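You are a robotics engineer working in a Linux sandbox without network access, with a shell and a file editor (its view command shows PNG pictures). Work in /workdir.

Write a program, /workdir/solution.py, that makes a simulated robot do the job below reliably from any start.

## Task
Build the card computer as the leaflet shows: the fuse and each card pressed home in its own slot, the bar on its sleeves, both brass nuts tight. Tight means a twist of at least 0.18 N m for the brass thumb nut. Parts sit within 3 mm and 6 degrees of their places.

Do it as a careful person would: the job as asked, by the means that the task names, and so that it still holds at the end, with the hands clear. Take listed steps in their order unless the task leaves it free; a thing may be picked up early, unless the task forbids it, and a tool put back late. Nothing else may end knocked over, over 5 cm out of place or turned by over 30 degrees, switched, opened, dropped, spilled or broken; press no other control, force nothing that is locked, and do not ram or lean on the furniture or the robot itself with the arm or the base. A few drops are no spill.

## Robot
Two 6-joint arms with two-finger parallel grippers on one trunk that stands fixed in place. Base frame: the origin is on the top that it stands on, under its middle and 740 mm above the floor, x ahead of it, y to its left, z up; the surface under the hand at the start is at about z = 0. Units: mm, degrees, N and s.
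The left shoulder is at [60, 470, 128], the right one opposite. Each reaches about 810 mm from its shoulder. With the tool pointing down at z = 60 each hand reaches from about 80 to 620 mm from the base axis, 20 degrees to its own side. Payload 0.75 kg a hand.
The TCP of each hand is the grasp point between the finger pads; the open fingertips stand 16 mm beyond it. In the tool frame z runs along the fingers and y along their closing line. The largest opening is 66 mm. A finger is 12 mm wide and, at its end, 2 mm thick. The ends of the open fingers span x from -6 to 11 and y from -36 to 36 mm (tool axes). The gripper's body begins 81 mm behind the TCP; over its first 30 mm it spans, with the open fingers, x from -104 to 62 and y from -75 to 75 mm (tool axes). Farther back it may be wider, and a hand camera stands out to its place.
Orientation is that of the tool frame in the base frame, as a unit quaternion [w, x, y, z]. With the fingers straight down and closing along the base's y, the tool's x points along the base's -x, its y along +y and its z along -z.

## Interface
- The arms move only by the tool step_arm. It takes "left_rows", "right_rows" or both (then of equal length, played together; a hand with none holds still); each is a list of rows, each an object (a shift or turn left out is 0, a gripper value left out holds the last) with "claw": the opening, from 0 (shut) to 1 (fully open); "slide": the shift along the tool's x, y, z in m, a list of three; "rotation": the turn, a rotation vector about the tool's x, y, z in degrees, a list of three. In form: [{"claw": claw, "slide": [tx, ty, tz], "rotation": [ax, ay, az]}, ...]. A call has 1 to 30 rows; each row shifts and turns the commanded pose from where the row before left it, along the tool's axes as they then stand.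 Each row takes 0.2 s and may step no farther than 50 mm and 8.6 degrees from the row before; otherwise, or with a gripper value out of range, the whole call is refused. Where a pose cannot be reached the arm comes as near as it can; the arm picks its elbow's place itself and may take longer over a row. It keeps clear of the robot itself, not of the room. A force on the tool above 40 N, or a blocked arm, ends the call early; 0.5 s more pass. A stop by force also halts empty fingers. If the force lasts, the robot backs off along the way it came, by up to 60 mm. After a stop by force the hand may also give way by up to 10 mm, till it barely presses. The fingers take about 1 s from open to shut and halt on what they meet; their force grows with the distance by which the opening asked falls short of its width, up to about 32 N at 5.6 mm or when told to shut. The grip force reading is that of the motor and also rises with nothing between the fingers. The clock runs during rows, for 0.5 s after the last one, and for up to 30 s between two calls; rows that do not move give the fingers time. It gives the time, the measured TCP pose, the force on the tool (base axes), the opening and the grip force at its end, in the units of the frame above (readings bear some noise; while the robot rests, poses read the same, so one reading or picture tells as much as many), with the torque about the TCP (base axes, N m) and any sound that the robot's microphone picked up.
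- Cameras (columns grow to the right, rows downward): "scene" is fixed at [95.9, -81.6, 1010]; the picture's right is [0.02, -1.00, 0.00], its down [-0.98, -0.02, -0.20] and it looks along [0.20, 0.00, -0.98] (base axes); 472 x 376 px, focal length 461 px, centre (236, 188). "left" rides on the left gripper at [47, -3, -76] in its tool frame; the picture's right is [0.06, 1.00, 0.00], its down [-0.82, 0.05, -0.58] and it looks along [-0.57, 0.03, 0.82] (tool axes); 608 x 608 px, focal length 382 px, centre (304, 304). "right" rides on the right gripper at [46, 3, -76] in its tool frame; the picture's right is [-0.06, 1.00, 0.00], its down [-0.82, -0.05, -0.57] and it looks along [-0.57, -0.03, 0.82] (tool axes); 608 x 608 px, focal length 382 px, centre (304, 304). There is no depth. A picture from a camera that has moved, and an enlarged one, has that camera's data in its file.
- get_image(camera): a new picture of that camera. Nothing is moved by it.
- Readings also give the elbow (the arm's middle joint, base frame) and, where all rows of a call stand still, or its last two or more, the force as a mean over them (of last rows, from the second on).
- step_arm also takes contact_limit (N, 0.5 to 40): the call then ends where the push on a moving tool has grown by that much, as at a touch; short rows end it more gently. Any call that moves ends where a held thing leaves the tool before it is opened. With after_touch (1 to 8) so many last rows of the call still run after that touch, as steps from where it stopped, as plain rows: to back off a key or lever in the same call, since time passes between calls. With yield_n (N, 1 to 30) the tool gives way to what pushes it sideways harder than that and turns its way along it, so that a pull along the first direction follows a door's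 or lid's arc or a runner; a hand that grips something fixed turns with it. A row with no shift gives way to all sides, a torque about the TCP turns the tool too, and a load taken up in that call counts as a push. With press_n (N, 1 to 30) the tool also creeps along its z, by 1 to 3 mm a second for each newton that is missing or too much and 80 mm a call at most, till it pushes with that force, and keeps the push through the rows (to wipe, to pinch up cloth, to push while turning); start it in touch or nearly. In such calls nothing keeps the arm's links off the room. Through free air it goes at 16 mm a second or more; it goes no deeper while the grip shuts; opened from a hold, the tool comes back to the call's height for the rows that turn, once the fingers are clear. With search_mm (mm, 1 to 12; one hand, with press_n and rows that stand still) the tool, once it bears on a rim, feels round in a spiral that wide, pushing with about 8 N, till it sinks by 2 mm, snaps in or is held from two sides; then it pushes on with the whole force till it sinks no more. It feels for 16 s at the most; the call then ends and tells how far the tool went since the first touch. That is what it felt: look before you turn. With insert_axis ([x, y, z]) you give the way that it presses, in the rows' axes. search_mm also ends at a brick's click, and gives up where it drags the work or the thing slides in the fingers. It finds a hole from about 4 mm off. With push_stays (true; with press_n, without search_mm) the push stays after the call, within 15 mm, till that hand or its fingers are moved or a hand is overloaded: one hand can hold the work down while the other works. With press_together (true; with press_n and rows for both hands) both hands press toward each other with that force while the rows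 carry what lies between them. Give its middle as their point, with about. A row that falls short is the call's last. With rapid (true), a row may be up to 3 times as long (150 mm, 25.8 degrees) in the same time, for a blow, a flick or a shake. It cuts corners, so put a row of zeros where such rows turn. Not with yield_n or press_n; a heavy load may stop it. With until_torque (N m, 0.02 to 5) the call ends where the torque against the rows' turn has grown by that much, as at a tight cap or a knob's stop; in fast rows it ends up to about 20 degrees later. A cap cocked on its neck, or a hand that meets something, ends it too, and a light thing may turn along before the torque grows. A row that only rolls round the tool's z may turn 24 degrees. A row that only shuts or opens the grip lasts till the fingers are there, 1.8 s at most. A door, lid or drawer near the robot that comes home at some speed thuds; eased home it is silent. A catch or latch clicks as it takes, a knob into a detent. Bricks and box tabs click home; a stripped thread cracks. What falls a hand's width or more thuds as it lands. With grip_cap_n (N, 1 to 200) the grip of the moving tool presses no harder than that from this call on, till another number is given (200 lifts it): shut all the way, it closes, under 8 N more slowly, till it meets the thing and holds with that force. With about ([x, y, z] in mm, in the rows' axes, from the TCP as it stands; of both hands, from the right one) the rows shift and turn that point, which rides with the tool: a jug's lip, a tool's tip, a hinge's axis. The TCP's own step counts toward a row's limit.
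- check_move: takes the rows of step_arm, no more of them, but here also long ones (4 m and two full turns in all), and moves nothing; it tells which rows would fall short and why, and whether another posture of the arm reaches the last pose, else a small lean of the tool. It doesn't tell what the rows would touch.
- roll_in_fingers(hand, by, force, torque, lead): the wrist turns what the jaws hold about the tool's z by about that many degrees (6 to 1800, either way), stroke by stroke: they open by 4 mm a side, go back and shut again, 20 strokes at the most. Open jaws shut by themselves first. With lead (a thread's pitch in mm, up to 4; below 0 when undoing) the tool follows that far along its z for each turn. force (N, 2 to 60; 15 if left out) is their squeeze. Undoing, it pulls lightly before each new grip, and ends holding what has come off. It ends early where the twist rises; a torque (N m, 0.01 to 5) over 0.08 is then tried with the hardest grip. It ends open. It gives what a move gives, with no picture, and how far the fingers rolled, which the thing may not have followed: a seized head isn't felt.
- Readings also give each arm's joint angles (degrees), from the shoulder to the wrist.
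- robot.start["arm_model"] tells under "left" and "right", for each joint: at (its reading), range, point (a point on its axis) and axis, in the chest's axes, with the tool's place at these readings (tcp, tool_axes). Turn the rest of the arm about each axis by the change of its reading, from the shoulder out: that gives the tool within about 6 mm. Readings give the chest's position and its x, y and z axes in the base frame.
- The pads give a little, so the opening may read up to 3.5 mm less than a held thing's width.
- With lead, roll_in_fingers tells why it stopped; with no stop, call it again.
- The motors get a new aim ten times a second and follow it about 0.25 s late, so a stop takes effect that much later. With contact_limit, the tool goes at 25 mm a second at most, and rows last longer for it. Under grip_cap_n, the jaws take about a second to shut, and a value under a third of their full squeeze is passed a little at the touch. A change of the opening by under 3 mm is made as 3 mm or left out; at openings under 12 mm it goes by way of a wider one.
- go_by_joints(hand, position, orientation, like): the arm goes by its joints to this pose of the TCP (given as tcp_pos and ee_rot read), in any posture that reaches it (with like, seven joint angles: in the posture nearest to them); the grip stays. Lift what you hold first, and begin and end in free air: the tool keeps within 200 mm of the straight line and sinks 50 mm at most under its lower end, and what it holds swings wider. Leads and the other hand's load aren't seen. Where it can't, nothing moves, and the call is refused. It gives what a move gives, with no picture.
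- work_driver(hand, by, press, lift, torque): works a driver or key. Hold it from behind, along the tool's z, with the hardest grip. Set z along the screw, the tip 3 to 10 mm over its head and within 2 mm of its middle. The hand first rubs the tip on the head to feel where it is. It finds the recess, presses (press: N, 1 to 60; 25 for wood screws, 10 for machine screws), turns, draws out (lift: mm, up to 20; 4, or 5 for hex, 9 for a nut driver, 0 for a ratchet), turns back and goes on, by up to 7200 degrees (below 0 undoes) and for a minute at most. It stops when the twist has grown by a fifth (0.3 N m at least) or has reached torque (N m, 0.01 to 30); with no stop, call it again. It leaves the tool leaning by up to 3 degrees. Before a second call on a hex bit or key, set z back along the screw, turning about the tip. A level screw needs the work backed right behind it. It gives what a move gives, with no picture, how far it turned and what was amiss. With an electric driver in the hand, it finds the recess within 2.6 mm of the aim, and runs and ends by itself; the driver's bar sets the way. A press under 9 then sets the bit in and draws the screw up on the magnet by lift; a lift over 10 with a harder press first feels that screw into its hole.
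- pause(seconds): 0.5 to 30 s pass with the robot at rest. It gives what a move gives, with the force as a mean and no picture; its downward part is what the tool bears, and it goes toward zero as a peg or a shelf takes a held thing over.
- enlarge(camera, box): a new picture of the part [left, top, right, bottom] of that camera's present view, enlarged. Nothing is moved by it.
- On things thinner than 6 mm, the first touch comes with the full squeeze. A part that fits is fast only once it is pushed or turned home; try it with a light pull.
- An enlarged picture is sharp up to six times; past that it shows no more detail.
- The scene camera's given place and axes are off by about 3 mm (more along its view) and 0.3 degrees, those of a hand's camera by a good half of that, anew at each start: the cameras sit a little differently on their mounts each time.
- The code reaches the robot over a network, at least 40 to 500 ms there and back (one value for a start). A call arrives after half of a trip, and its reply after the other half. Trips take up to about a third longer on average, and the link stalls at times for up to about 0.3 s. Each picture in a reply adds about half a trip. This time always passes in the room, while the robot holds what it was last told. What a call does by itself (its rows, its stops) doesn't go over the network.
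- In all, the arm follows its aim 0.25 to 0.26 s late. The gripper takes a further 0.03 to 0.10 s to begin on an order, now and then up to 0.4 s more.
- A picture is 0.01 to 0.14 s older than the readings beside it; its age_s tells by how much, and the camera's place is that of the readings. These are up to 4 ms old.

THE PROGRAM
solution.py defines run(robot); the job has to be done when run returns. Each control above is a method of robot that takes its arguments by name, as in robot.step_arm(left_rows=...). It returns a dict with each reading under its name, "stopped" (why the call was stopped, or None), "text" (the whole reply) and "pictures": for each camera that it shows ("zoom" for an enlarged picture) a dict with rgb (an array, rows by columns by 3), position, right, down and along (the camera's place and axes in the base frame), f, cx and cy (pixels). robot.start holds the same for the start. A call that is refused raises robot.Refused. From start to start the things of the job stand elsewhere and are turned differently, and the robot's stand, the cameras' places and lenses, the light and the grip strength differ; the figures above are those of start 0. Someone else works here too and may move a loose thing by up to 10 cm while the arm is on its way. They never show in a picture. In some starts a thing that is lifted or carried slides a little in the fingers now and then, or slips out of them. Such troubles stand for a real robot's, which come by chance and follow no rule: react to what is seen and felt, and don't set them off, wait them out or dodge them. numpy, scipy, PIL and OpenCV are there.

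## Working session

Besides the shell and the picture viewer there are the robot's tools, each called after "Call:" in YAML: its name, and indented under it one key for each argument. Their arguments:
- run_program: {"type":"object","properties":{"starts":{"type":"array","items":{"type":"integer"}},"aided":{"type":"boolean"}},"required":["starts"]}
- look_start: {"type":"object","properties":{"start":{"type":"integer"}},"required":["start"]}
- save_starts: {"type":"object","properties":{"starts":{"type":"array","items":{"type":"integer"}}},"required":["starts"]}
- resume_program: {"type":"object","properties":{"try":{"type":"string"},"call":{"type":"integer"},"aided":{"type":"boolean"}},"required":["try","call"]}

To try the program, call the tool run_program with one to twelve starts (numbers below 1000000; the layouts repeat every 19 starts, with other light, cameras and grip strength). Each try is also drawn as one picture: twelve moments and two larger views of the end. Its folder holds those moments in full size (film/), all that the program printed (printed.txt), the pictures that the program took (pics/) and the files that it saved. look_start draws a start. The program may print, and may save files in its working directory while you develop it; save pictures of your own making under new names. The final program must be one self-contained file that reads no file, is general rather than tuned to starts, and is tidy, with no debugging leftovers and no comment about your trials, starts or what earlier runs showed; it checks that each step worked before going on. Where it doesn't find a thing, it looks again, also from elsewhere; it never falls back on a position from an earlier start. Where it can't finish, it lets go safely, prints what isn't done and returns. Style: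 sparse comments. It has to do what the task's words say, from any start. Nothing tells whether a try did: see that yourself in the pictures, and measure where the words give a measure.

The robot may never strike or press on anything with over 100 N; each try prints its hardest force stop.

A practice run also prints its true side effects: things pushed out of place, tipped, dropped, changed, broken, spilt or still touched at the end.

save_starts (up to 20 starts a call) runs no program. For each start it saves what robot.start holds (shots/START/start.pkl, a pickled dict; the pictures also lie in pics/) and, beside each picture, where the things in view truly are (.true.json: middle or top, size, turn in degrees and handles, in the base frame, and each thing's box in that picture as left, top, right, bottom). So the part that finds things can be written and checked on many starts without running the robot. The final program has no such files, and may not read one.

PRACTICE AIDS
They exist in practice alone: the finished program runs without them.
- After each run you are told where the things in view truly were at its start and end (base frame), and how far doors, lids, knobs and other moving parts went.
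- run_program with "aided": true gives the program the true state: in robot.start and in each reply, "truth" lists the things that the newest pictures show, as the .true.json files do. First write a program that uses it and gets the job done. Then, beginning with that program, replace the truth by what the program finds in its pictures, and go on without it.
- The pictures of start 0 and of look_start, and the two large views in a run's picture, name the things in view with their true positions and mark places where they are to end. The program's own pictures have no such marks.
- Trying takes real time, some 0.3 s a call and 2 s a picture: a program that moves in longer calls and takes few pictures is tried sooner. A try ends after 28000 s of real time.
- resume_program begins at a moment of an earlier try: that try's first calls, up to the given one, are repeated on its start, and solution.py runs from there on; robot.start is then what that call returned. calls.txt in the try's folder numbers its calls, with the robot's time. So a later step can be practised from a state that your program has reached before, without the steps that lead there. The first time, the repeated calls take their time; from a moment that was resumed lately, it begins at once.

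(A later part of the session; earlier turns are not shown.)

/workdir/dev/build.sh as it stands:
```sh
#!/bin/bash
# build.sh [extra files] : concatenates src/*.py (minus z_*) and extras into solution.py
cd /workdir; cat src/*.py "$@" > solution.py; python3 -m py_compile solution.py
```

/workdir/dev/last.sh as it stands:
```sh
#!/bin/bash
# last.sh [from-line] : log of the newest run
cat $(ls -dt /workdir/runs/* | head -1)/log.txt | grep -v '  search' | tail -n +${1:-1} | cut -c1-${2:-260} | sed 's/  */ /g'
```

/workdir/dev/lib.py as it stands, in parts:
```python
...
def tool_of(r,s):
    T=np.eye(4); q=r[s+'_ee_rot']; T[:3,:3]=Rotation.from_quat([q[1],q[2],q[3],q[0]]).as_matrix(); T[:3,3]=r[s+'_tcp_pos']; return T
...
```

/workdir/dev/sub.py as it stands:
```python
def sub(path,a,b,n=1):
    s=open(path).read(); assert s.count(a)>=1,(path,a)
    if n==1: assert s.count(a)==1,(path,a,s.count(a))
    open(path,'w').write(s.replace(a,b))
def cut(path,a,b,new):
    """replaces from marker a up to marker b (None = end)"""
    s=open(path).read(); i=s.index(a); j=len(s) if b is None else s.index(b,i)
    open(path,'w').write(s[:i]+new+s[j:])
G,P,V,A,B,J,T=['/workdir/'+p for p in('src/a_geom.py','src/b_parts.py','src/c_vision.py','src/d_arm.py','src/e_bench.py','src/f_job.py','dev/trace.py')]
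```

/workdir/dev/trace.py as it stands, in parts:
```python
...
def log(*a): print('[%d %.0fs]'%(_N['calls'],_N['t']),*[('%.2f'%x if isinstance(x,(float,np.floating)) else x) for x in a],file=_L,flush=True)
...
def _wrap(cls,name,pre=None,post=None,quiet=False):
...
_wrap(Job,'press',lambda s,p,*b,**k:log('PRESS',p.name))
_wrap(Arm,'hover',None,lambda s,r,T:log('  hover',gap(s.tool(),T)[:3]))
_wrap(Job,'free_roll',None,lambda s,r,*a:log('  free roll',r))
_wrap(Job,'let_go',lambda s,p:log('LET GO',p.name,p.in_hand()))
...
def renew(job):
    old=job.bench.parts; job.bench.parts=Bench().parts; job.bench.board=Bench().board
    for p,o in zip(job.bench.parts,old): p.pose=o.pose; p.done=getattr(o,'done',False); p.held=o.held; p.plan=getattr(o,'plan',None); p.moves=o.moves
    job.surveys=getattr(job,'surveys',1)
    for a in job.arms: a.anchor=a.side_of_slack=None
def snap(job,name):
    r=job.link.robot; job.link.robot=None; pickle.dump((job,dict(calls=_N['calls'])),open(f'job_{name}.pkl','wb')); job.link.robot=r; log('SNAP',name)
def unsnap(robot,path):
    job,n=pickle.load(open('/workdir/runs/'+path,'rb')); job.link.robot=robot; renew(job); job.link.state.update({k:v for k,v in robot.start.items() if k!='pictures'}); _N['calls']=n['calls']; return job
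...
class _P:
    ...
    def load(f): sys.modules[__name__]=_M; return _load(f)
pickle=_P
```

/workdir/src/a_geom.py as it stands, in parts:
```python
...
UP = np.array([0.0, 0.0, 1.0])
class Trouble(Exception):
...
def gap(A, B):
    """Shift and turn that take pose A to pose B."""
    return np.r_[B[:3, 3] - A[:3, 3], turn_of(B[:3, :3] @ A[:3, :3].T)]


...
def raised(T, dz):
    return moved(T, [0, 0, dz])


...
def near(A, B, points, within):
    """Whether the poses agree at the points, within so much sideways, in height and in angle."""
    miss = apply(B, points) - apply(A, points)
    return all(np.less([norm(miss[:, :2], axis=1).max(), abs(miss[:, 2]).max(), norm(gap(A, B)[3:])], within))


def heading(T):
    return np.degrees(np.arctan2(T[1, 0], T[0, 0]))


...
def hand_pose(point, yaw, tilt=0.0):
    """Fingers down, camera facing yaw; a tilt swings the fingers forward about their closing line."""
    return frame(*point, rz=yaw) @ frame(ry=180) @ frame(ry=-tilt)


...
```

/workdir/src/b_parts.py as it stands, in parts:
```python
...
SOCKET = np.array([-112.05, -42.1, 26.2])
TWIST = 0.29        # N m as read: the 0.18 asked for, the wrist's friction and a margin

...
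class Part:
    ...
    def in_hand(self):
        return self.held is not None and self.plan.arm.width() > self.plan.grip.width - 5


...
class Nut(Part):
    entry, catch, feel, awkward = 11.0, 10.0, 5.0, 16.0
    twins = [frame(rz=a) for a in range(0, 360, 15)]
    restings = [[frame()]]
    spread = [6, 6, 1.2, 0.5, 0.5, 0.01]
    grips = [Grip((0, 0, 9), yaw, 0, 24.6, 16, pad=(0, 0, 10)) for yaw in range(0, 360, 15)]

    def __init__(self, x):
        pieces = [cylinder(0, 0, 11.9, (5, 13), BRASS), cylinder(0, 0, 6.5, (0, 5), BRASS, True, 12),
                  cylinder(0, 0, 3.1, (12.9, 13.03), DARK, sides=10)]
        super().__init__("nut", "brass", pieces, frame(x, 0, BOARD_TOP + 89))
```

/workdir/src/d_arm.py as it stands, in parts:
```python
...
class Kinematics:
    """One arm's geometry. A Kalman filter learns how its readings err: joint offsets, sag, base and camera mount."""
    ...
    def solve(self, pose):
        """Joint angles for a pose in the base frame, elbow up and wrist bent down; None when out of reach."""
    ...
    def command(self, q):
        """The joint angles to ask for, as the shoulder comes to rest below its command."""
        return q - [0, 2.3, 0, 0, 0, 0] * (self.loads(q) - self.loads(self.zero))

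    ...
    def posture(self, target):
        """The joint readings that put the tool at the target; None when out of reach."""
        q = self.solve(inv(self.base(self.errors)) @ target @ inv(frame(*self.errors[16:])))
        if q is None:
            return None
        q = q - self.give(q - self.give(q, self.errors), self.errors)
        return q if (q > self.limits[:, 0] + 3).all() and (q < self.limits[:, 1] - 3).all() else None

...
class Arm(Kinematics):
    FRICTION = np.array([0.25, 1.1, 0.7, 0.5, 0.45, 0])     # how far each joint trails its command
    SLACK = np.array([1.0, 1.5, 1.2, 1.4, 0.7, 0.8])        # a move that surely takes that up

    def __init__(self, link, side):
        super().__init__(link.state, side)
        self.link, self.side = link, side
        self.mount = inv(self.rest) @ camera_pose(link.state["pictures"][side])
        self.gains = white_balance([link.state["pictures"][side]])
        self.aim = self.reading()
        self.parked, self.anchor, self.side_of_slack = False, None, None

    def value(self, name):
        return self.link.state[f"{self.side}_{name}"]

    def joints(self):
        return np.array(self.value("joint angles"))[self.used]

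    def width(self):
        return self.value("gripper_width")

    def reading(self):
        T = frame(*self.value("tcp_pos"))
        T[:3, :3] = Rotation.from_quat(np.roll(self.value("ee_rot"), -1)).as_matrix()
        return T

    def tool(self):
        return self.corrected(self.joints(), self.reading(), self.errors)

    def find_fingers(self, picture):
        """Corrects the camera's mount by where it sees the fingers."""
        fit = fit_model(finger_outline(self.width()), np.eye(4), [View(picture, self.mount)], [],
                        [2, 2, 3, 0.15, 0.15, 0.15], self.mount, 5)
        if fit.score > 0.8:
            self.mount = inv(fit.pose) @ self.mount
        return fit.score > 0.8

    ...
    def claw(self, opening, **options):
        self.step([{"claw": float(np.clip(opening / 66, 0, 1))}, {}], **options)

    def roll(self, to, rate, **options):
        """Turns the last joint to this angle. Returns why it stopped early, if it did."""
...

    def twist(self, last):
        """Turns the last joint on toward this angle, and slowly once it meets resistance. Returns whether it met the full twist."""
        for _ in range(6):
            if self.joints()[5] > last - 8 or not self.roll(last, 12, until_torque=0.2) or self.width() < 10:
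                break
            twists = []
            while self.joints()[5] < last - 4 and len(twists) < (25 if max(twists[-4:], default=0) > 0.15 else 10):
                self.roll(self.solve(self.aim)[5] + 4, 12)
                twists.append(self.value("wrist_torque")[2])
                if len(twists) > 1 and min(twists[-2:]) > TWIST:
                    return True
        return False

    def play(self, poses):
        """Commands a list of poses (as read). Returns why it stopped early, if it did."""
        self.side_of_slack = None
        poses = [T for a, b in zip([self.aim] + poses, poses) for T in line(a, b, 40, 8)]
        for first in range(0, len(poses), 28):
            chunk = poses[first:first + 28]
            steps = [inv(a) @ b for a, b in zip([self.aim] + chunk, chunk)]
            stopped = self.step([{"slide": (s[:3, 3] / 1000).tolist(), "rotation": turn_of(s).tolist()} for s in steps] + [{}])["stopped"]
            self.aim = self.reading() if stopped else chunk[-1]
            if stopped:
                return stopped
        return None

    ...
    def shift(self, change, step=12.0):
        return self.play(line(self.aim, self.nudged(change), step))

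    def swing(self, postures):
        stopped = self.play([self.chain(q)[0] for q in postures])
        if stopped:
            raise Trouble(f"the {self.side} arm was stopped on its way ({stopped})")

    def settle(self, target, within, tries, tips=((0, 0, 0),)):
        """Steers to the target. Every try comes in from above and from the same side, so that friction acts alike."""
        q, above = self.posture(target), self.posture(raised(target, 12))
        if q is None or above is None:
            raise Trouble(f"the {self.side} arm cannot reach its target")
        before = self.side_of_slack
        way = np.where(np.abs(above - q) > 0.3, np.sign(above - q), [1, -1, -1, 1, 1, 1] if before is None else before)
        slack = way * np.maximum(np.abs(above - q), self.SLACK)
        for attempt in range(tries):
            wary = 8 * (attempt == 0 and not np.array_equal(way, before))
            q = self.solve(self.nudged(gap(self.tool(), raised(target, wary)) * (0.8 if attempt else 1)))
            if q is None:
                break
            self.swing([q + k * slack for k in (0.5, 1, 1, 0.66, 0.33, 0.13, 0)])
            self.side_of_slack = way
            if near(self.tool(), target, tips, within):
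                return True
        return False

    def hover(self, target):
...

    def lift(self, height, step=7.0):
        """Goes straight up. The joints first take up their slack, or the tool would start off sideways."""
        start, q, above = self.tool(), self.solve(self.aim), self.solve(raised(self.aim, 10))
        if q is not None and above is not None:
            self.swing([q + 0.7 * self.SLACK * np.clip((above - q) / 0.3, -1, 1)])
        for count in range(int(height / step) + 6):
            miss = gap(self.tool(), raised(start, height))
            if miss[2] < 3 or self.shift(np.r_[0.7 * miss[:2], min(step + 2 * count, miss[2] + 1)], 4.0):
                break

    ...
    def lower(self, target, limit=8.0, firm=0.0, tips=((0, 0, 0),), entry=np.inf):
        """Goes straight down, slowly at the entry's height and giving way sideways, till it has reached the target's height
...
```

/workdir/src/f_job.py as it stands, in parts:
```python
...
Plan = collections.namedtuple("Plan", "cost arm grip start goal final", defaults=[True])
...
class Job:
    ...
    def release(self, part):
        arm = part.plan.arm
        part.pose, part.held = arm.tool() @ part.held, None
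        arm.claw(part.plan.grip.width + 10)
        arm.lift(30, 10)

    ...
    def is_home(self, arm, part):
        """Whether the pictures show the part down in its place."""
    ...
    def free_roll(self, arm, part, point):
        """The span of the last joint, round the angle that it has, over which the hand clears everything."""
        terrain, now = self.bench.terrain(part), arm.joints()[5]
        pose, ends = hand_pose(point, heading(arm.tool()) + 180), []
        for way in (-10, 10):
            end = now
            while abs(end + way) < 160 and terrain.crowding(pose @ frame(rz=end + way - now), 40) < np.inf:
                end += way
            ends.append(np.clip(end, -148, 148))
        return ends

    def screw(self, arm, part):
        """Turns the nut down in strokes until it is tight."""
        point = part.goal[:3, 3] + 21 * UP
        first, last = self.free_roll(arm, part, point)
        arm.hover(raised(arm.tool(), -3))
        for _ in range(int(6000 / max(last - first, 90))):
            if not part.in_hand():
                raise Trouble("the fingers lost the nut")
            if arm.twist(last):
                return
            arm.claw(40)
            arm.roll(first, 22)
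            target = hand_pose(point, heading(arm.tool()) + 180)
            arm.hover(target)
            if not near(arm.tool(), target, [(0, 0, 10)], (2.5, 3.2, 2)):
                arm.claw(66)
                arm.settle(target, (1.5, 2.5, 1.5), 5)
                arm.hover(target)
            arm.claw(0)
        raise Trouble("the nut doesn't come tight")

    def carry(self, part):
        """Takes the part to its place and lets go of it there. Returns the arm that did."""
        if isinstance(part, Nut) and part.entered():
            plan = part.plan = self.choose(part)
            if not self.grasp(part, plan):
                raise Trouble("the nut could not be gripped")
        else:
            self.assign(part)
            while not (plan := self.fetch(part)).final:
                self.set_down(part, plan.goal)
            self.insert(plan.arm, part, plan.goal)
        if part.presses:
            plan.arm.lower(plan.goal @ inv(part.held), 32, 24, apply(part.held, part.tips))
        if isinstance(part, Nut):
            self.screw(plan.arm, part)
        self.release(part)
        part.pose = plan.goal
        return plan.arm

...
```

```bash
cd /workdir; dev/last.sh 1 150; cat runs/032_start2/printed.txt
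```

```text
[613 0s] SCREW
[613 0s] free roll [np.float64(-148.0), np.float64(148.0)]
[614 1053s] hover [-0. -0.1 -2.8]
[615 1057s] roll 148>148.0 [112. 0.7 120.6] F [7.3 7. 1.2] T 0.04 22.30
[617 1062s] roll -148>-147.4 [109.7 -1.3 117.4] F [-0.2 -1. -1. ] T 0.01 40.20
[618 1063s] hover [ 1.3 -1.8 0.9]
[619 1064s] claw 0 23.70 30.60
[620 1070s] roll 148>147.9 [112.7 2.7 118.9] F [-0.6 -1. -6.6] T 0.02 22.30
[622 1076s] roll -148>-147.2 [112.4 2.5 120.7] F [4.3 4.4 0.7] T 0.01 40.20
[623 1077s] hover [1.8 2.5 0.7]
[628 1088s] settle True 4 [-0.1 -0. -1.7 -0.1 0.4 0.1]
[629 1089s] hover [ 1.8 0.4 -2.9]
[630 1091s] claw 0 23.90 31.10
[631 1097s] roll 148>147.9 [111.7 -2.2 121.6] F [-4.1 -5.5 2.6] T 0.03 23.90
[633 1102s] roll -148>-147.3 [110.3 0.2 120.8] F [-5.1 -5.8 -2.6] T 0.01 40.00
[634 1103s] hover [1.1 2.1 4.8]
[639 1114s] settle True 4 [-0.4 -0.8 -1.5 0. -0. 0. ]
[640 1115s] hover [1.8 1.1 5.3]
[641 1117s] claw 0 22.30 31.10
[642 1124s] roll 148>148.1 [111.5 -1.3 116. ] F [10.8 8.7 -0.5] T 0.02 22.30
[644 1129s] roll -148>-147.2 [110.5 -1. 118. ] F [ 4.8 4.7 -0.2] T -0.02 40.20
[645 1130s] hover [1.5 1.8 1.1]
[646 1131s] claw 0 23.90 31.10
[647 1137s] roll 148>148.3 [111.5 -1.8 118.7] F [1.2 0.5 5.5] T 0.04 24.20
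[649 1142s] roll -148>-147.0 [111.3 -0.9 118.9] F [-3. -2.4 -1.3] T -0.01 40.00
[650 1143s] hover [1.2 1.2 5.2]
[655 1154s] settle True 4 [ 0.2 -0.5 -1.8 -0.1 -0.1 -0.1]
[656 1155s] hover [1.4 1.4 5.6]
[657 1157s] claw 0 22.30 31.00
[658 1159s] STOP stopped in row 4 (right hand): the torque grew by the amount asked; the commanded pose is now the measured one
[659 1160s] roll 148>-123.8 [109.9 0.6 114.3] F [ -6. -6. -14.6] T 0.03 22.50
[660 1161s] roll -120>-121.8 [109.9 0.7 114.3] F [ 3.9 4.7 -5.9] T 0.48 22.80
[661 1162s] roll -116>-119.3 [109.9 0.8 114.4] F [-1.5 -2.1 -5.4] T 0.92 23.20
[661 1162s] SNAP t
[665 1168s] lift 3 [ 0.2 0. 29.2 0.5 -0.4 -0.1]
[668 1168s] fit f001 0.75 156 2 at [112.3 0.1 102. -0. -0.1 -0. ]
[668 1168s] home False 3.5
[668 1168s] FETCH nut
[668 1168s] plan nut 2.23 right True pick [ 77.6 23.8 98.2 -1.6 56.6 -27.9] lean 0 put [66.9 12.1 95.4 -1.6 71. 6.4] lean 0 
[670 1176s] travel miss [-4.9 7.2 2.3]
[674 1187s] travel miss [ -1.5 0.1 -12.8]
[675 1187s] confirm True moved [-0.3 0.6 -0.9 -0.2 -0.4 -0. ] at [-179. 47.2 -1.4 -0.1 -0.5 -0. ]
[676 1190s] settle True 1 [ 0.3 -1.4 -5.8 0.1 0.2 -0.1]
[677 1190s] confirm True moved [ 0. -0.3 0.9 -0.1 -0.4 -0. ] at [-179. 46.9 -0.5 -0.2 -1. -0. ]
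[684 1200s] lower 6 [ 0.5 0.2 -0.3 0.2 -0.1 -0.1] left 0.3 F 44/3 38/2 34/3 26/2 19/2 19/2
[685 1202s] claw 0 22.30 30.50
[689 1207s] lift 4 [ 0.2 -0.2 15. -1.1 0.1 0.1]
[689 1207s] INSERT nut
[692 1218s] watch True [-166.9 200.6 223.4]
[695 1218s] inspect f002 0.88 127 2 held moved [ 0.3 0. -0.4 -1.8 2.1 -0.2] at [-113. -0.8 136.5 -2.3 1.7 -44.5]
[698 1226s] settle True 3 [ 0.7 -0.2 -0.5 -0.2 -0.1 -0.3]
[701 1226s] inspect f003 0.85 122 2 held moved [ 0. -0.1 0.2 -0.3 -0.8 -0.1] at [-112.6 0.2 120.8 0.9 0.4 -44.6]
[715 1244s] lower 14 [-0.1 0.6 -5.7 0. 0.1 0.1] left 5.7 F 134/0 131/2 129/3 128/2 127/6 125/2 122/12 122/12 122/9 122/8 122/9 122/9 122/8 122/
[715 1244s] SCREW
[715 1244s] free roll [np.float64(-148.0), np.float64(148.0)]
[716 1246s] hover [ 0.1 0.1 -2.9]
[717 1249s] roll 148>147.9 [-112.6 -0. 121. ] F [1.1 3.4 1.7] T 0.01 22.50
[719 1254s] roll -148>-147.5 [-113. -2.6 118.7] F [-0.3 -1.1 0. ] T 0.01 40.50
[720 1256s] hover [-0.1 0.3 -1.3]
[721 1257s] claw 0 23.90 31.00
[722 1263s] roll 148>147.6 [-112.2 0.3 120. ] F [-0.4 -0.9 0. ] T 0.05 23.90
[724 1268s] roll -148>-147.7 [-111.4 0.8 119.7] F [0.4 1.5 0.8] T -0.01 40.00
[725 1269s] hover [-0.5 1.3 -0.4]
[726 1271s] claw 0 22.30 30.80
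[727 1277s] roll 148>147.7 [-112. -1.1 119.5] F [2.9 7.9 0.2] T 0.02 22.30
[729 1282s] roll -148>-148.0 [-113.4 -2.6 120.2] F [ 0.7 2.5 -1. ] T -0.01 40.20
[730 1283s] hover [-0.6 0.1 -1.2]
[731 1285s] claw 0 23.90 30.80
[732 1291s] roll 148>147.8 [-111.9 0.3 120.1] F [-0.4 -1.9 1.3] T 0.07 23.90
[734 1296s] roll -148>-147.7 [-111.2 0.5 119.9] F [0.4 1.3 1.6] T -0.02 40.00
[735 1297s] hover [0.2 1.6 2.9]
[736 1299s] claw 0 22.30 31.10
[737 1304s] roll 148>147.7 [-111.8 -1.8 116.7] F [4.6 6.9 0.4] T 0.03 22.30
[739 1310s] roll -148>-147.4 [-112.9 -3.2 116.8] F [ 1.2 3. -0.2] T 0.02 40.20
[740 1311s] hover [ 0.9 0.8 -1.7]
[741 1312s] claw 0 23.90 30.70
[742 1318s] roll 148>147.7 [-111.8 -1.4 120.7] F [-1.5 -3.4 -0.6] T 0.05 23.90
[744 1323s] roll -148>-147.5 [-111.1 0.2 121.2] F [1.3 2.1 0.3] T -0.01 40.00
[745 1324s] hover [-0.7 1.8 1.9]
[746 1326s] claw 0 22.30 31.00
[747 1332s] roll 148>148.1 [-112.1 -1.1 116.8] F [ 1.9 6.8 -0.2] T 0.04 22.30
[749 1337s] roll -148>-147.4 [-112.5 -2.3 116.5] F [0.8 2.7 0.4] T -0.02 40.20
[750 1338s] hover [ 0.7 -0.1 -1.1]
[751 1339s] claw 0 23.90 31.20
[752 1345s] roll 148>148.1 [-112. -0.1 120.2] F [0.9 1.5 0.2] T -0.03 23.50
[754 1350s] roll -148>-147.5 [-111.8 -0.3 121.1] F [-0.2 -1.2 -1.3] T -0.01 40.50
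[755 1352s] hover [-0.7 2. 1.4]
[756 1353s] claw 0 23.20 30.70
[757 1354s] STOP stopped in row 3 (right hand): the torque grew by the amount asked; the commanded pose is now the measured one
[758 1356s] roll 148>-141.8 [-113.1 -0.4 117.5] F [0.8 3.8 3.3] T 0.05 22.50
[759 1357s] roll -137>-139.6 [-113.2 -0.4 117.5] F [1. 2.6 0.8] T 0.45 22.50
[760 1358s] roll -133>-136.4 [-113.2 -0.3 117.5] F [2.9 3.1 1.6] T 0.51 22.50
[765 1365s] lift 4 [-0.2 -0.1 30.5 -0. 0.3 0.1]
[768 1365s] fit f004 0.83 158 2 at [-111.9 0.3 99. -0.3 -0.1 -45. ]
[768 1365s] home True 0.5
[768 1365s] SNAP u
```

```bash
cd /workdir; python3 - <<'E'
import numpy as np
np.set_printoptions(precision=1,suppress=True,linewidth=200)
d=np.loadtxt('runs/032_start2/joints.txt')
for r in d:
    if r[0] in (614,618,623,628,629,634,639,640,645,650,655,656,716,720,725,730,735,740,745,750,755): print(int(r[0]),'q',r[9:15].round(2).tolist(),'cmd-q',(r[3:8]-r[9:14]).round(2).tolist(),r[-3:])
E
```

```text
614 q [44.75, 40.32, 49.13, -2.32, 89.7, -0.23] cmd-q [-0.04, -0.42, 0.4, 0.1, -0.16] [111.8  -0.3 121.2]
618 q [44.62, 40.12, 49.98, -1.38, 88.72, -147.36] cmd-q [-0.34, -0.97, -0.92, 0.18, -0.09] [110.7   1.8 118.6]
623 q [44.6, 40.07, 50.04, -2.13, 89.61, -147.26] cmd-q [0.06, -0.8, 0.33, -0.07, -0.07] [110.2  -2.5 118.8]
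628 q [44.59, 39.75, 50.14, -1.92, 88.63, -147.04] cmd-q [-0.41, 0.71, -0.21, 0.01, -0.01] [112.1   0.  121.2]
629 q [44.57, 39.88, 49.69, -1.58, 89.57, -146.96] cmd-q [-0.19, 0.36, -0.63, 0.31, -0.04] [110.2  -0.4 122.4]
634 q [44.5, 40.23, 50.53, -1.88, 88.91, -147.34] cmd-q [0.12, -1.17, -0.07, -0.32, -0.27] [110.9  -2.1 114.7]
639 q [44.55, 40.43, 48.96, -1.72, 89.56, -147.21] cmd-q [-0.31, 0.38, 0.35, -0.23, -0.49] [112.4   0.8 121. ]
640 q [44.56, 40.32, 50.48, -1.72, 88.89, -146.94] cmd-q [-0.1, -1.79, -0.02, -0.05, -0.26] [110.2  -1.1 114.2]
645 q [44.54, 39.88, 50.46, -1.85, 89.02, -146.74] cmd-q [-0.08, 0.26, -1.4, 0.11, 0.51] [110.5  -1.8 118.4]
650 q [44.51, 40.43, 50.26, -1.72, 89.0, -146.53] cmd-q [-0.04, -1.84, 0.19, 0.31, -0.37] [110.8  -1.2 114.3]
655 q [44.53, 40.15, 49.42, -1.63, 89.31, -147.11] cmd-q [-0.29, 0.45, -0.06, -0.14, -0.2] [111.8   0.5 121.3]
656 q [44.51, 40.18, 50.77, -1.7, 88.58, -146.76] cmd-q [-0.0, -0.9, -0.32, -0.29, 0.06] [110.6  -1.4 113.9]
716 q [68.02, 10.64, 96.72, -4.05, 69.45, 8.56] cmd-q [-0.04, 0.89, 0.29, 0.09, 0.07] [-112.5   -0.7  121.8]
720 q [66.81, 11.93, 95.07, -1.59, 71.68, -149.48] cmd-q [-0.18, 1.06, -0.76, 0.48, 0.51] [-111.9   -0.3  120.8]
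725 q [66.98, 12.05, 95.07, -2.19, 71.88, -147.57] cmd-q [0.14, -1.11, 0.64, 0.08, -0.59] [-111.5   -1.3  119.9]
730 q [66.72, 12.17, 94.75, -1.5, 72.01, -148.16] cmd-q [-0.09, 0.83, -0.44, 0.4, 0.17] [-111.4   -0.1  120.7]
735 q [67.08, 12.39, 95.24, -2.24, 71.78, -147.55] cmd-q [0.04, -1.08, 0.47, 0.14, -0.49] [-112.2   -1.6  116.6]
740 q [66.99, 11.88, 95.06, -1.77, 71.94, -147.58] cmd-q [-0.37, 0.56, -0.76, 0.67, 0.25] [-112.9   -0.8  121.2]
745 q [66.89, 12.16, 95.36, -2.11, 71.55, -146.95] cmd-q [0.23, -0.33, 0.35, 0.0, -0.27] [-111.3   -1.8  117.6]
750 q [66.98, 12.02, 94.98, -1.69, 71.79, -147.58] cmd-q [-0.36, 0.04, -0.66, 0.58, 0.39] [-112.7    0.1  120.6]
755 q [66.92, 12.16, 95.28, -2.18, 71.73, -147.02] cmd-q [0.21, -0.23, 0.44, 0.08, -0.45] [-111.3   -2.   118.1]
```

```bash
cd /workdir; cat > solution.py <<'E'
def run(robot):
    f=open('log.txt','w')
    for k in range(22):
        r=robot.step_arm(right_rows=[{"rotation":[0,0,2.5 if k<8 else 6]},{}])
        print(k,r['right_joint angles'][-1],r['right_wrist_torque'][2],r['right_gripper_width'],r['stopped'],[l for l in r['text'].split('\n') if 'sound' in l.lower() or 'crack' in l.lower()],file=f,flush=True)
    print(r['text'],file=f,flush=True)
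E
sed -n '758,762p' runs/032_start2/calls.txt | cut -c1-200; head -3 runs/032_start2/calls.txt | cut -c1-200
```

```text
758 1355.5 s step_arm
759 1356.6 s step_arm
760 1357.8 s step_arm
761 1359.1 s step_arm
762 1360.3 s step_arm
1 4.7 s step_arm
2 8.0 s step_arm
3 13.8 s step_arm
```

Call:
resume_program:
  try: "032_start2"
  call: 760

```text
start 2: the program ran to its end; ended at 1383 s after 22 calls; force stops 0; side effects: cc nut is still touched; picture: runs/033_start2/film.png
truly, at the start (base frame, mm): holding bar middle [286.0, -262.0, 18.0], turned -98.0 degrees; spacer sleeve middle [436.0, 133.0, 46.0], turned 79.0 degrees; spacer sleeve middle [427.0, 88.0, 46.0], turned 79.0 degrees; processor card middle [289.0, 90.0, 44.0], turned -102.0 degrees; memory card middle [195.0, 110.0, 44.0], turned -102.0 degrees; program card middle [352.0, 78.0, 44.0], turned -102.0 degrees; video card middle [226.0, 103.0, 44.0], turned -102.0 degrees; sound card middle [320.0, 84.0, 44.0], turned -102.0 degrees; serial card middle [258.0, 97.0, 44.0], turned -102.0 degrees; green blade fuse middle [217.0, -183.0, 4.0], turned 0.0 degrees; brass thumb nut middle [134.0, -161.0, 7.0], turned 100.0 degrees; brass thumb nut middle [161.0, -51.0, 7.0], turned -51.0 degrees; black thumb nut middle [335.0, 371.0, 79.0], turned -90.0 degrees; burnt regulator module middle [290.0, 462.0, 29.0], turned -90.0 degrees; red scrap tray middle [405.0, 483.0, 14.0], turned -90.0 degrees; pink bar rest middle [286.0, -262.0, 7.0], turned -98.0 degrees
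truly, at the end (base frame, mm): holding bar middle [340.0, -98.0, 94.0], turned -90.0 degrees; spacer sleeve middle [228.0, -97.0, 50.0], turned -60.0 degrees; spacer sleeve middle [452.0, -98.0, 50.0], turned 130.0 degrees; processor card middle [288.0, 89.0, 44.0], turned -102.0 degrees; memory card middle [194.0, 109.0, 44.0], turned -102.0 degrees; program card middle [351.0, 76.0, 44.0], turned -102.0 degrees; video card middle [356.0, -97.0, 52.0], turned -90.0 degrees; sound card middle [388.0, -97.0, 52.0], turned -90.0 degrees; serial card middle [420.0, -97.0, 52.0], turned -90.0 degrees; green blade fuse middle [217.0, -183.0, 4.0], turned 0.0 degrees; brass thumb nut middle [452.0, -98.0, 107.0], turned -38.0 degrees; brass thumb nut middle [228.0, -97.0, 105.0], turned -137.0 degrees; pink bar rest middle [286.0, -262.0, 7.0], turned -98.0 degrees; pink card holder middle [274.0, 92.0, 18.0], turned -102.0 degrees; pink peg holder middle [423.0, 83.0, 13.0], turned -101.0 degrees; power supply cover middle [335.0, 313.0, 53.0], turned -90.0 degrees
```

```bash
cd /workdir; cat runs/033_start2/log.txt | cut -c1-140 | head -24
```

```text
0 -133.6 0.54 22.8 None []
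1 -131.0 0.47 23.0 None []
2 -127.9 0.43 23.2 None []
3 -125.9 0.45 23.5 None []
4 -123.4 0.44 23.7 None []
5 -120.5 0.41 23.7 None []
6 -118.0 0.37 23.7 None []
7 -115.0 0.29 23.9 None []
8 -108.4 0.17 23.5 None []
9 -102.4 0.11 22.5 None []
10 -96.9 0.25 22.1 None []
11 -90.9 0.31 22.1 None []
12 -85.8 0.5 21.4 None []
13 -79.0 0.24 21.6 None []
14 -71.7 -0.07 20.0 None []
15 -66.2 0.05 19.1 None []
16 -60.9 0.21 18.4 None []
17 -56.2 0.55 17.7 None []
18 -48.7 0.22 14.5 None []
19 -42.8 0.19 9.9 None []
20 -37.0 0.22 8.7 None []
21 -30.6 0.12 4.6 None []
time: 1382.9
left_tcp_pos: [169.8, 108.4, 223.2]
```

```bash
cd /workdir/dev; cat > /tmp/ed2.py <<'E'
from sub import *
cut(A,'    def settle(self','    def lift(self','''    def settle(self, target, within, tries, tips=((0, 0, 0),)):
        """Steers to the target. Every try comes in from above and from the same side, so that the joints lag alike."""
        q, above = self.posture(target), self.posture(raised(target, 12))
        if q is None or above is None:
            raise Trouble(f"the {self.side} arm cannot reach its target")
        known = np.abs(q - self.settled).max() < 5
        if not known:
            way = np.where(np.abs(above - q) > 0.3, np.sign(above - q), [1, -1, -1, 1, 1, 1])
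            self.slack = way * np.maximum(np.abs(above - q), self.SLACK)
            self.lag = self.trail() + 0.7 * (above - q)
        self.settled = q
        for attempt in range(tries):
            self.swing([q + self.lag + k * self.slack for k in (0.5, 1, 1, 0.66, 0.33, 0.13, 0)])
            self.lag += (self.trail() - self.lag) * (0.8 if known or attempt else 1)
            if near(self.tool(), target, tips, within):
                return True
        return False

''')
sub(A,'''    FRICTION = np.array([0.25, 1.1, 0.7, 0.5, 0.45, 0])     # how far each joint trails its command
    SLACK = np.array([1.0, 1.5, 1.2, 1.4, 0.7, 0.8])        # a move that surely takes that up
''','''    SLACK = np.array([1.0, 1.5, 1.2, 1.4, 0.7, 0.8])        # a move of each joint that overcomes its friction
''')
sub(A,"        self.parked, self.anchor, self.side_of_slack = False, None, None\n","        self.parked, self.anchor = False, None\n        self.settled, self.slack, self.lag = np.zeros((3, 6))\n")
sub(A,"        self.side_of_slack = None\n        poses","        poses")
sub(A,'''    def find_fingers(''','''    def trail(self):
        """How far each joint stands behind its command."""
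        asked, reached = self.solve(self.aim), self.solve(self.reading())
        if asked is None or reached is None:
            raise Trouble(f"the {self.side} arm is at the end of its reach")
        return asked - reached

    def find_fingers(''')
cut(A,'    def twist(self','    def play(self','''    def twist(self, last):
        """Turns the last joint on toward this angle, and slowly once it meets resistance. Returns whether it met the full twist."""
        for _ in range(4):
            if self.joints()[5] > last - 8 or not self.roll(last, 12, until_torque=0.2):
                break
            twists = [0.0]
            while self.joints()[5] < last - 3 and len(twists) < 22 and self.width() > 20:
                self.roll(self.solve(self.aim)[5] + np.clip(20 * (TWIST - twists[-1]), 0.8, 3), 12)
                twists.append(self.value("wrist_torque")[2])
                if min(twists[-2:]) > TWIST:
                    return True
        return False

''')
sub(P,'TWIST = 0.29 ','TWIST = 0.32 ')
cut(J,'    def screw(self','    def carry(self','''    def screw(self, arm, part):
        """Turns the nut down in strokes until it is tight. A twist counts only with the fingertips clear of the bar."""
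        point = part.goal[:3, 3] + 22.5 * UP
        first, last = self.free_roll(arm, part, point)
        arm.shift([0, 0, -3])
        for _ in range(int(6000 / max(last - first, 90))):
            if part.in_hand() and arm.twist(last) and arm.tool()[2, 3] > point[2] - 5:
                return
            arm.claw(66)
            if arm.tool()[2, 3] < point[2]:
                arm.shift([0, 0, 8])
            arm.roll(first, 22)
            if arm.settle(hand_pose(point, heading(arm.tool()) + 180), (1.8, 2.2, 1.5), 6):
                arm.claw(0)
                if not part.in_hand():
                    raise Trouble("the fingers lost the nut")
        raise Trouble("the nut doesn't come tight")

''')
sub(J,"            if part.in_hand() and arm.twist(last) and","            if arm.width() < 30 and arm.twist(last) and")
sub(T,"a.anchor=a.side_of_slack=None","a.anchor=None; a.settled,a.slack,a.lag=getattr(a,'settled',np.zeros(6)),getattr(a,'slack',np.zeros(6)),getattr(a,'lag',np.zeros(6))")
sub(T,"_wrap(Arm,'hover',None,lambda s,r,T:log('  hover',gap(s.tool(),T)[:3]))\n","")
E
PYTHONPATH=. python3 /tmp/ed2.py && cat > k6.py <<'E'
from lib import *
st=pickle.load(open('/workdir/shots/2/start.pkl','rb'))
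for n in('right','left'):
    K=Kinematics(st,n); q=np.array(st[n+'_joint angles'])[K.used]; T=tool_of(st,n); print(K.solve(T)-q, K.limits.T)
E
python3 k6.py; cat > e14.py <<'E'
def run(robot):
  try:
    job=unsnap(robot,'026_start2/job_m.pkl'); P=job.bench.parts; part=P[10]; arm=job.arms[0]
    part.plan=Plan(0,arm,part.grips[0],part.pose,part.goal)
    job.screw(arm,part); snap(job,'t')
    job.release(part); part.pose=part.goal; job.is_home(arm,part); part.done=True
  except Exception: log(traceback.format_exc()[-600:])
E
cd ..; dev/build.sh dev/trace.py dev/e14.py && echo built
```

```text
[ 0.01  0.04  0.01 -0.04  0.04 -0.05] [[-175. -104.    2. -175. -105. -175.]
 [ 175.   70.  178.  175.  126.  175.]]
[ 0.05  0.03  0.03 -0.01 -0.04 -0.  ] [[-175. -104.    2. -175. -105. -175.]
 [ 175.   70.  178.  175.  126.  175.]]
built
```

Call:
resume_program:
  try: "026_start2"
  call: 613

```text
start 2: the program ran to its end; ended at 1261 s after 96 calls; force stops 0; side effects: none; picture: runs/034_start2/film.png
truly, at the start (base frame, mm): holding bar middle [286.0, -262.0, 18.0], turned -98.0 degrees; spacer sleeve middle [436.0, 133.0, 46.0], turned 79.0 degrees; spacer sleeve middle [427.0, 88.0, 46.0], turned 79.0 degrees; processor card middle [289.0, 90.0, 44.0], turned -102.0 degrees; memory card middle [195.0, 110.0, 44.0], turned -102.0 degrees; program card middle [352.0, 78.0, 44.0], turned -102.0 degrees; video card middle [226.0, 103.0, 44.0], turned -102.0 degrees; sound card middle [320.0, 84.0, 44.0], turned -102.0 degrees; serial card middle [258.0, 97.0, 44.0], turned -102.0 degrees; green blade fuse middle [217.0, -183.0, 4.0], turned 0.0 degrees; brass thumb nut middle [134.0, -161.0, 7.0], turned 100.0 degrees; brass thumb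 nut middle [161.0, -51.0, 7.0], turned -51.0 degrees; black thumb nut middle [335.0, 371.0, 79.0], turned -90.0 degrees; burnt regulator module middle [290.0, 462.0, 29.0], turned -90.0 degrees; red scrap tray middle [405.0, 483.0, 14.0], turned -90.0 degrees; pink bar rest middle [286.0, -262.0, 7.0], turned -98.0 degrees
truly, at the end (base frame, mm): holding bar middle [340.0, -97.0, 94.0], turned -90.0 degrees; spacer sleeve middle [228.0, -97.0, 50.0], turned -60.0 degrees; spacer sleeve middle [452.0, -98.0, 50.0], turned 130.0 degrees; processor card middle [288.0, 89.0, 44.0], turned -102.0 degrees; memory card middle [194.0, 109.0, 44.0], turned -102.0 degrees; program card middle [351.0, 76.0, 44.0], turned -102.0 degrees; video card middle [356.0, -97.0, 52.0], turned -90.0 degrees; sound card middle [388.0, -97.0, 52.0], turned -90.0 degrees; serial card middle [420.0, -97.0, 52.0], turned -90.0 degrees; green blade fuse middle [217.0, -183.0, 4.0], turned 0.0 degrees; brass thumb nut middle [452.0, -97.0, 105.0], turned -171.0 degrees; brass thumb nut middle [161.0, -51.0, 7.0], turned -51.0 degrees; computer leaflet middle [600.0, -122.0, 133.0], turned -88.0 degrees; pink peg holder middle [423.0, 83.0, 13.0], turned -101.0 degrees; pink bar rest middle [286.0, -262.0, 7.0], turned -98.0 degrees; pink card holder middle [274.0, 92.0, 18.0], turned -102.0 degrees
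```

```bash
cd /workdir; dev/last.sh 1 130 | grep -v claw
```

```text
[613 0s] SCREW
[613 0s] free roll [np.float64(-148.0), np.float64(148.0)]
[615 1057s] roll 148>148.0 [111.8 0.8 121.1] F [ 1.9 3. -9.2] T 0.05 22.30
[617 1062s] roll -148>-147.3 [112.3 -0.5 123.3] F [5.2 6. 2.1] T -0.04 65.80
[621 1072s] settle True 4 [ 0.6 0.1 -1.6 -0.1 0.2 0.1]
[623 1079s] roll 148>147.9 [111.7 -0.7 120.7] F [-5.4 -4.1 2.1] T 0.06 23.90
[626 1086s] roll -148>-147.4 [112. -1.2 125.3] F [-0.5 -0.7 0.6] T -0.02 66.00
[632 1100s] settle False 6 [ 1.6 -0.9 -2.7 -0.4 -0.2 -0.1]
[634 1103s] roll -148>-147.8 [110.6 0.4 123.3] F [4. 3.9 1.7] T -0.03 66.00
[637 1110s] settle True 3 [ 0.5 -0.1 -0.5 -0. -0. 0. ]
[639 1118s] roll 148>147.9 [111.8 -0.5 119.4] F [ 6. 6.9 10. ] T 0.02 22.30
[642 1124s] roll -148>-147.5 [112. -2.1 125.7] F [-2.6 -2.6 -0.3] T -0.01 65.80
[644 1129s] settle True 2 [-0.6 -0.6 -0.9 -0. 0.2 0. ]
[646 1137s] roll 148>147.8 [112.2 0.6 120.3] F [-2.7 -1.2 1.7] T 0.06 23.90
[649 1143s] roll -148>-147.8 [112. -1.1 127.5] F [-4.8 -4.3 -2. ] T -0.01 65.50
[650 1146s] settle True 1 [ 0.5 -0.5 0.6 0.1 -0.3 -0.2]
[652 1154s] roll 148>147.8 [111.9 0.2 119. ] F [3.2 3.8 6.1] T 0.05 22.30
[655 1160s] roll -148>-147.5 [111.5 -0.8 126. ] F [-8.1 -7.3 -3.8] T -0.04 65.50
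[659 1170s] settle True 4 [ 0.4 -0.3 0.2 -0.1 -0.2 -0.1]
[661 1177s] roll 148>147.9 [112.1 -0.1 119.7] F [3.5 4.7 4.2] T 0.07 23.90
[664 1184s] roll -148>-147.5 [112. -1. 130.2] F [-1.8 -1.6 -0.9] T -0.01 66.00
[666 1189s] settle True 2 [ 0.5 -0.4 0.6 -0.2 -0.1 0.1]
[668 1196s] roll 148>148.0 [111.7 -1. 119.3] F [-8.2 -7.2 0.7] T 0.06 22.30
[671 1203s] roll -148>-147.2 [111.8 -1.8 127. ] F [-2.3 -2.2 -0.8] T -0.02 66.00
[673 1208s] settle True 2 [ 0.5 0.1 -0.8 0.2 -0. 0. ]
[675 1215s] STOP stopped in row 24 (right hand): the torque grew by the amount asked; the commanded pose is now the measured on
[676 1216s] roll 148>117.7 [112. -0.7 120.6] F [-9.1 -6.8 -6.5] T -0.19 23.90
[677 1217s] roll 121>119.0 [112.1 -1. 120.6] F [-8.3 -7. -6.3] T 0.15 23.90
[678 1218s] roll 124>122.4 [112.2 -1.2 120.6] F [1.1 2.5 4.1] T 0.12 23.70
[679 1220s] roll 127>125.4 [112.1 -1.2 120.6] F [-1. 1. 2.9] T 0.05 23.50
[680 1221s] roll 130>128.7 [112.1 -1.2 120.5] F [-1. 1. 2.8] T 0.00 23.00
[681 1222s] roll 133>131.8 [112.1 -0.9 120.5] F [-0.2 1.2 3.1] T -0.04 22.50
[682 1223s] roll 136>134.3 [111.9 -0.9 120.5] F [-7.4 -4.6 -4.3] T 0.07 22.30
[683 1224s] roll 139>136.7 [111.9 -0.9 120.5] F [0.1 2.2 4.9] T 0.19 22.30
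[684 1226s] roll 141>139.3 [111.9 -0.9 120.5] F [-0.8 1.1 3.8] T 0.26 22.30
[685 1227s] roll 143>140.5 [111.8 -0.8 120.5] F [0.7 2.4 4.8] T 0.23 22.30
[686 1228s] roll 144>142.2 [111.8 -0.8 120.5] F [0.6 3. 3.3] T 0.26 22.30
[687 1229s] roll 146>143.4 [111.7 -0.9 120.5] F [-9.7 -7. -6.2] T 0.27 22.30
[688 1230s] roll 147>144.5 [111.8 -0.8 120.5] F [1.3 2.7 4.8] T 0.27 22.30
[689 1231s] roll 148>145.2 [111.8 -0.8 120.4] F [1.2 4. 4.9] T 0.32 22.30
[692 1238s] roll -148>-148.8 [114.3 -2.7 129.2] F [1. 1.2 1.4] T 0.01 66.00
[694 1243s] settle True 2 [ 0.2 0.2 -1.2 0.1 0.3 -0.1]
[696 1246s] STOP stopped in row 3 (right hand): the torque grew by the amount asked; the commanded pose is now the measured one
[697 1247s] roll 148>-124.4 [111.5 0.3 121.8] F [ 4.2 6.3 10.8] T -0.12 22.30
[698 1248s] roll -121>-123.4 [111.4 0.3 121.8] F [-1.3 0.2 1.1] T 0.27 22.30
[699 1250s] roll -120>-122.2 [111.4 0.3 121.8] F [-2.5 -1.9 -0.4] T 0.32 22.30
[700 1251s] roll -119>-121.5 [111.4 0.4 121.8] F [-2.3 -0.2 1.3] T 0.33 22.30
[701 1252s] roll -118>-120.9 [111.4 0.4 121.8] F [-2. -1.3 0. ] T 0.34 22.30
[701 1252s] SNAP t
[706 1259s] lift 4 [ 1.2 -0.6 35. 0.5 -0.3 -0.3]
[709 1259s] fit f001 0.75 159 2 at [112.3 0.1 99.6 0.2 0. 0. ]
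[709 1259s] home True 1.1
```

```bash
cd /workdir/dev; python3 - <<'E'
from sub import *
sub(P,"    entry, catch, feel, awkward = 11.0, 10.0, 5.0, 16.0","    entry, catch, feel, awkward, home = 11.0, 10.0, 5.0, 16.0, 2.2")
sub(J,"while abs(end + way) < 160 and","while abs(end + way) < 170 and")
sub(J,"np.clip(end, -148, 148)","np.clip(end, -160, 160)")
E
cat > full.py <<'E'
_run=run
_wrap(Job,'persist',lambda s,f,p:snap(s,'%s%d'%(f.__name__[0],s.bench.parts.index(p))))
def run(robot):
  try: _run(robot)
  except Exception: log(traceback.format_exc()[-900:])
  log('END')
E
cd ..; dev/build.sh dev/trace.py dev/full.py && echo built; df -h /workdir | tail -1; du -sh runs; du -sh runs/019_start2
```

```text
built
/dev/vda        252G  3.2G   78G   4% /
1.5G	runs
127M	runs/019_start2
```

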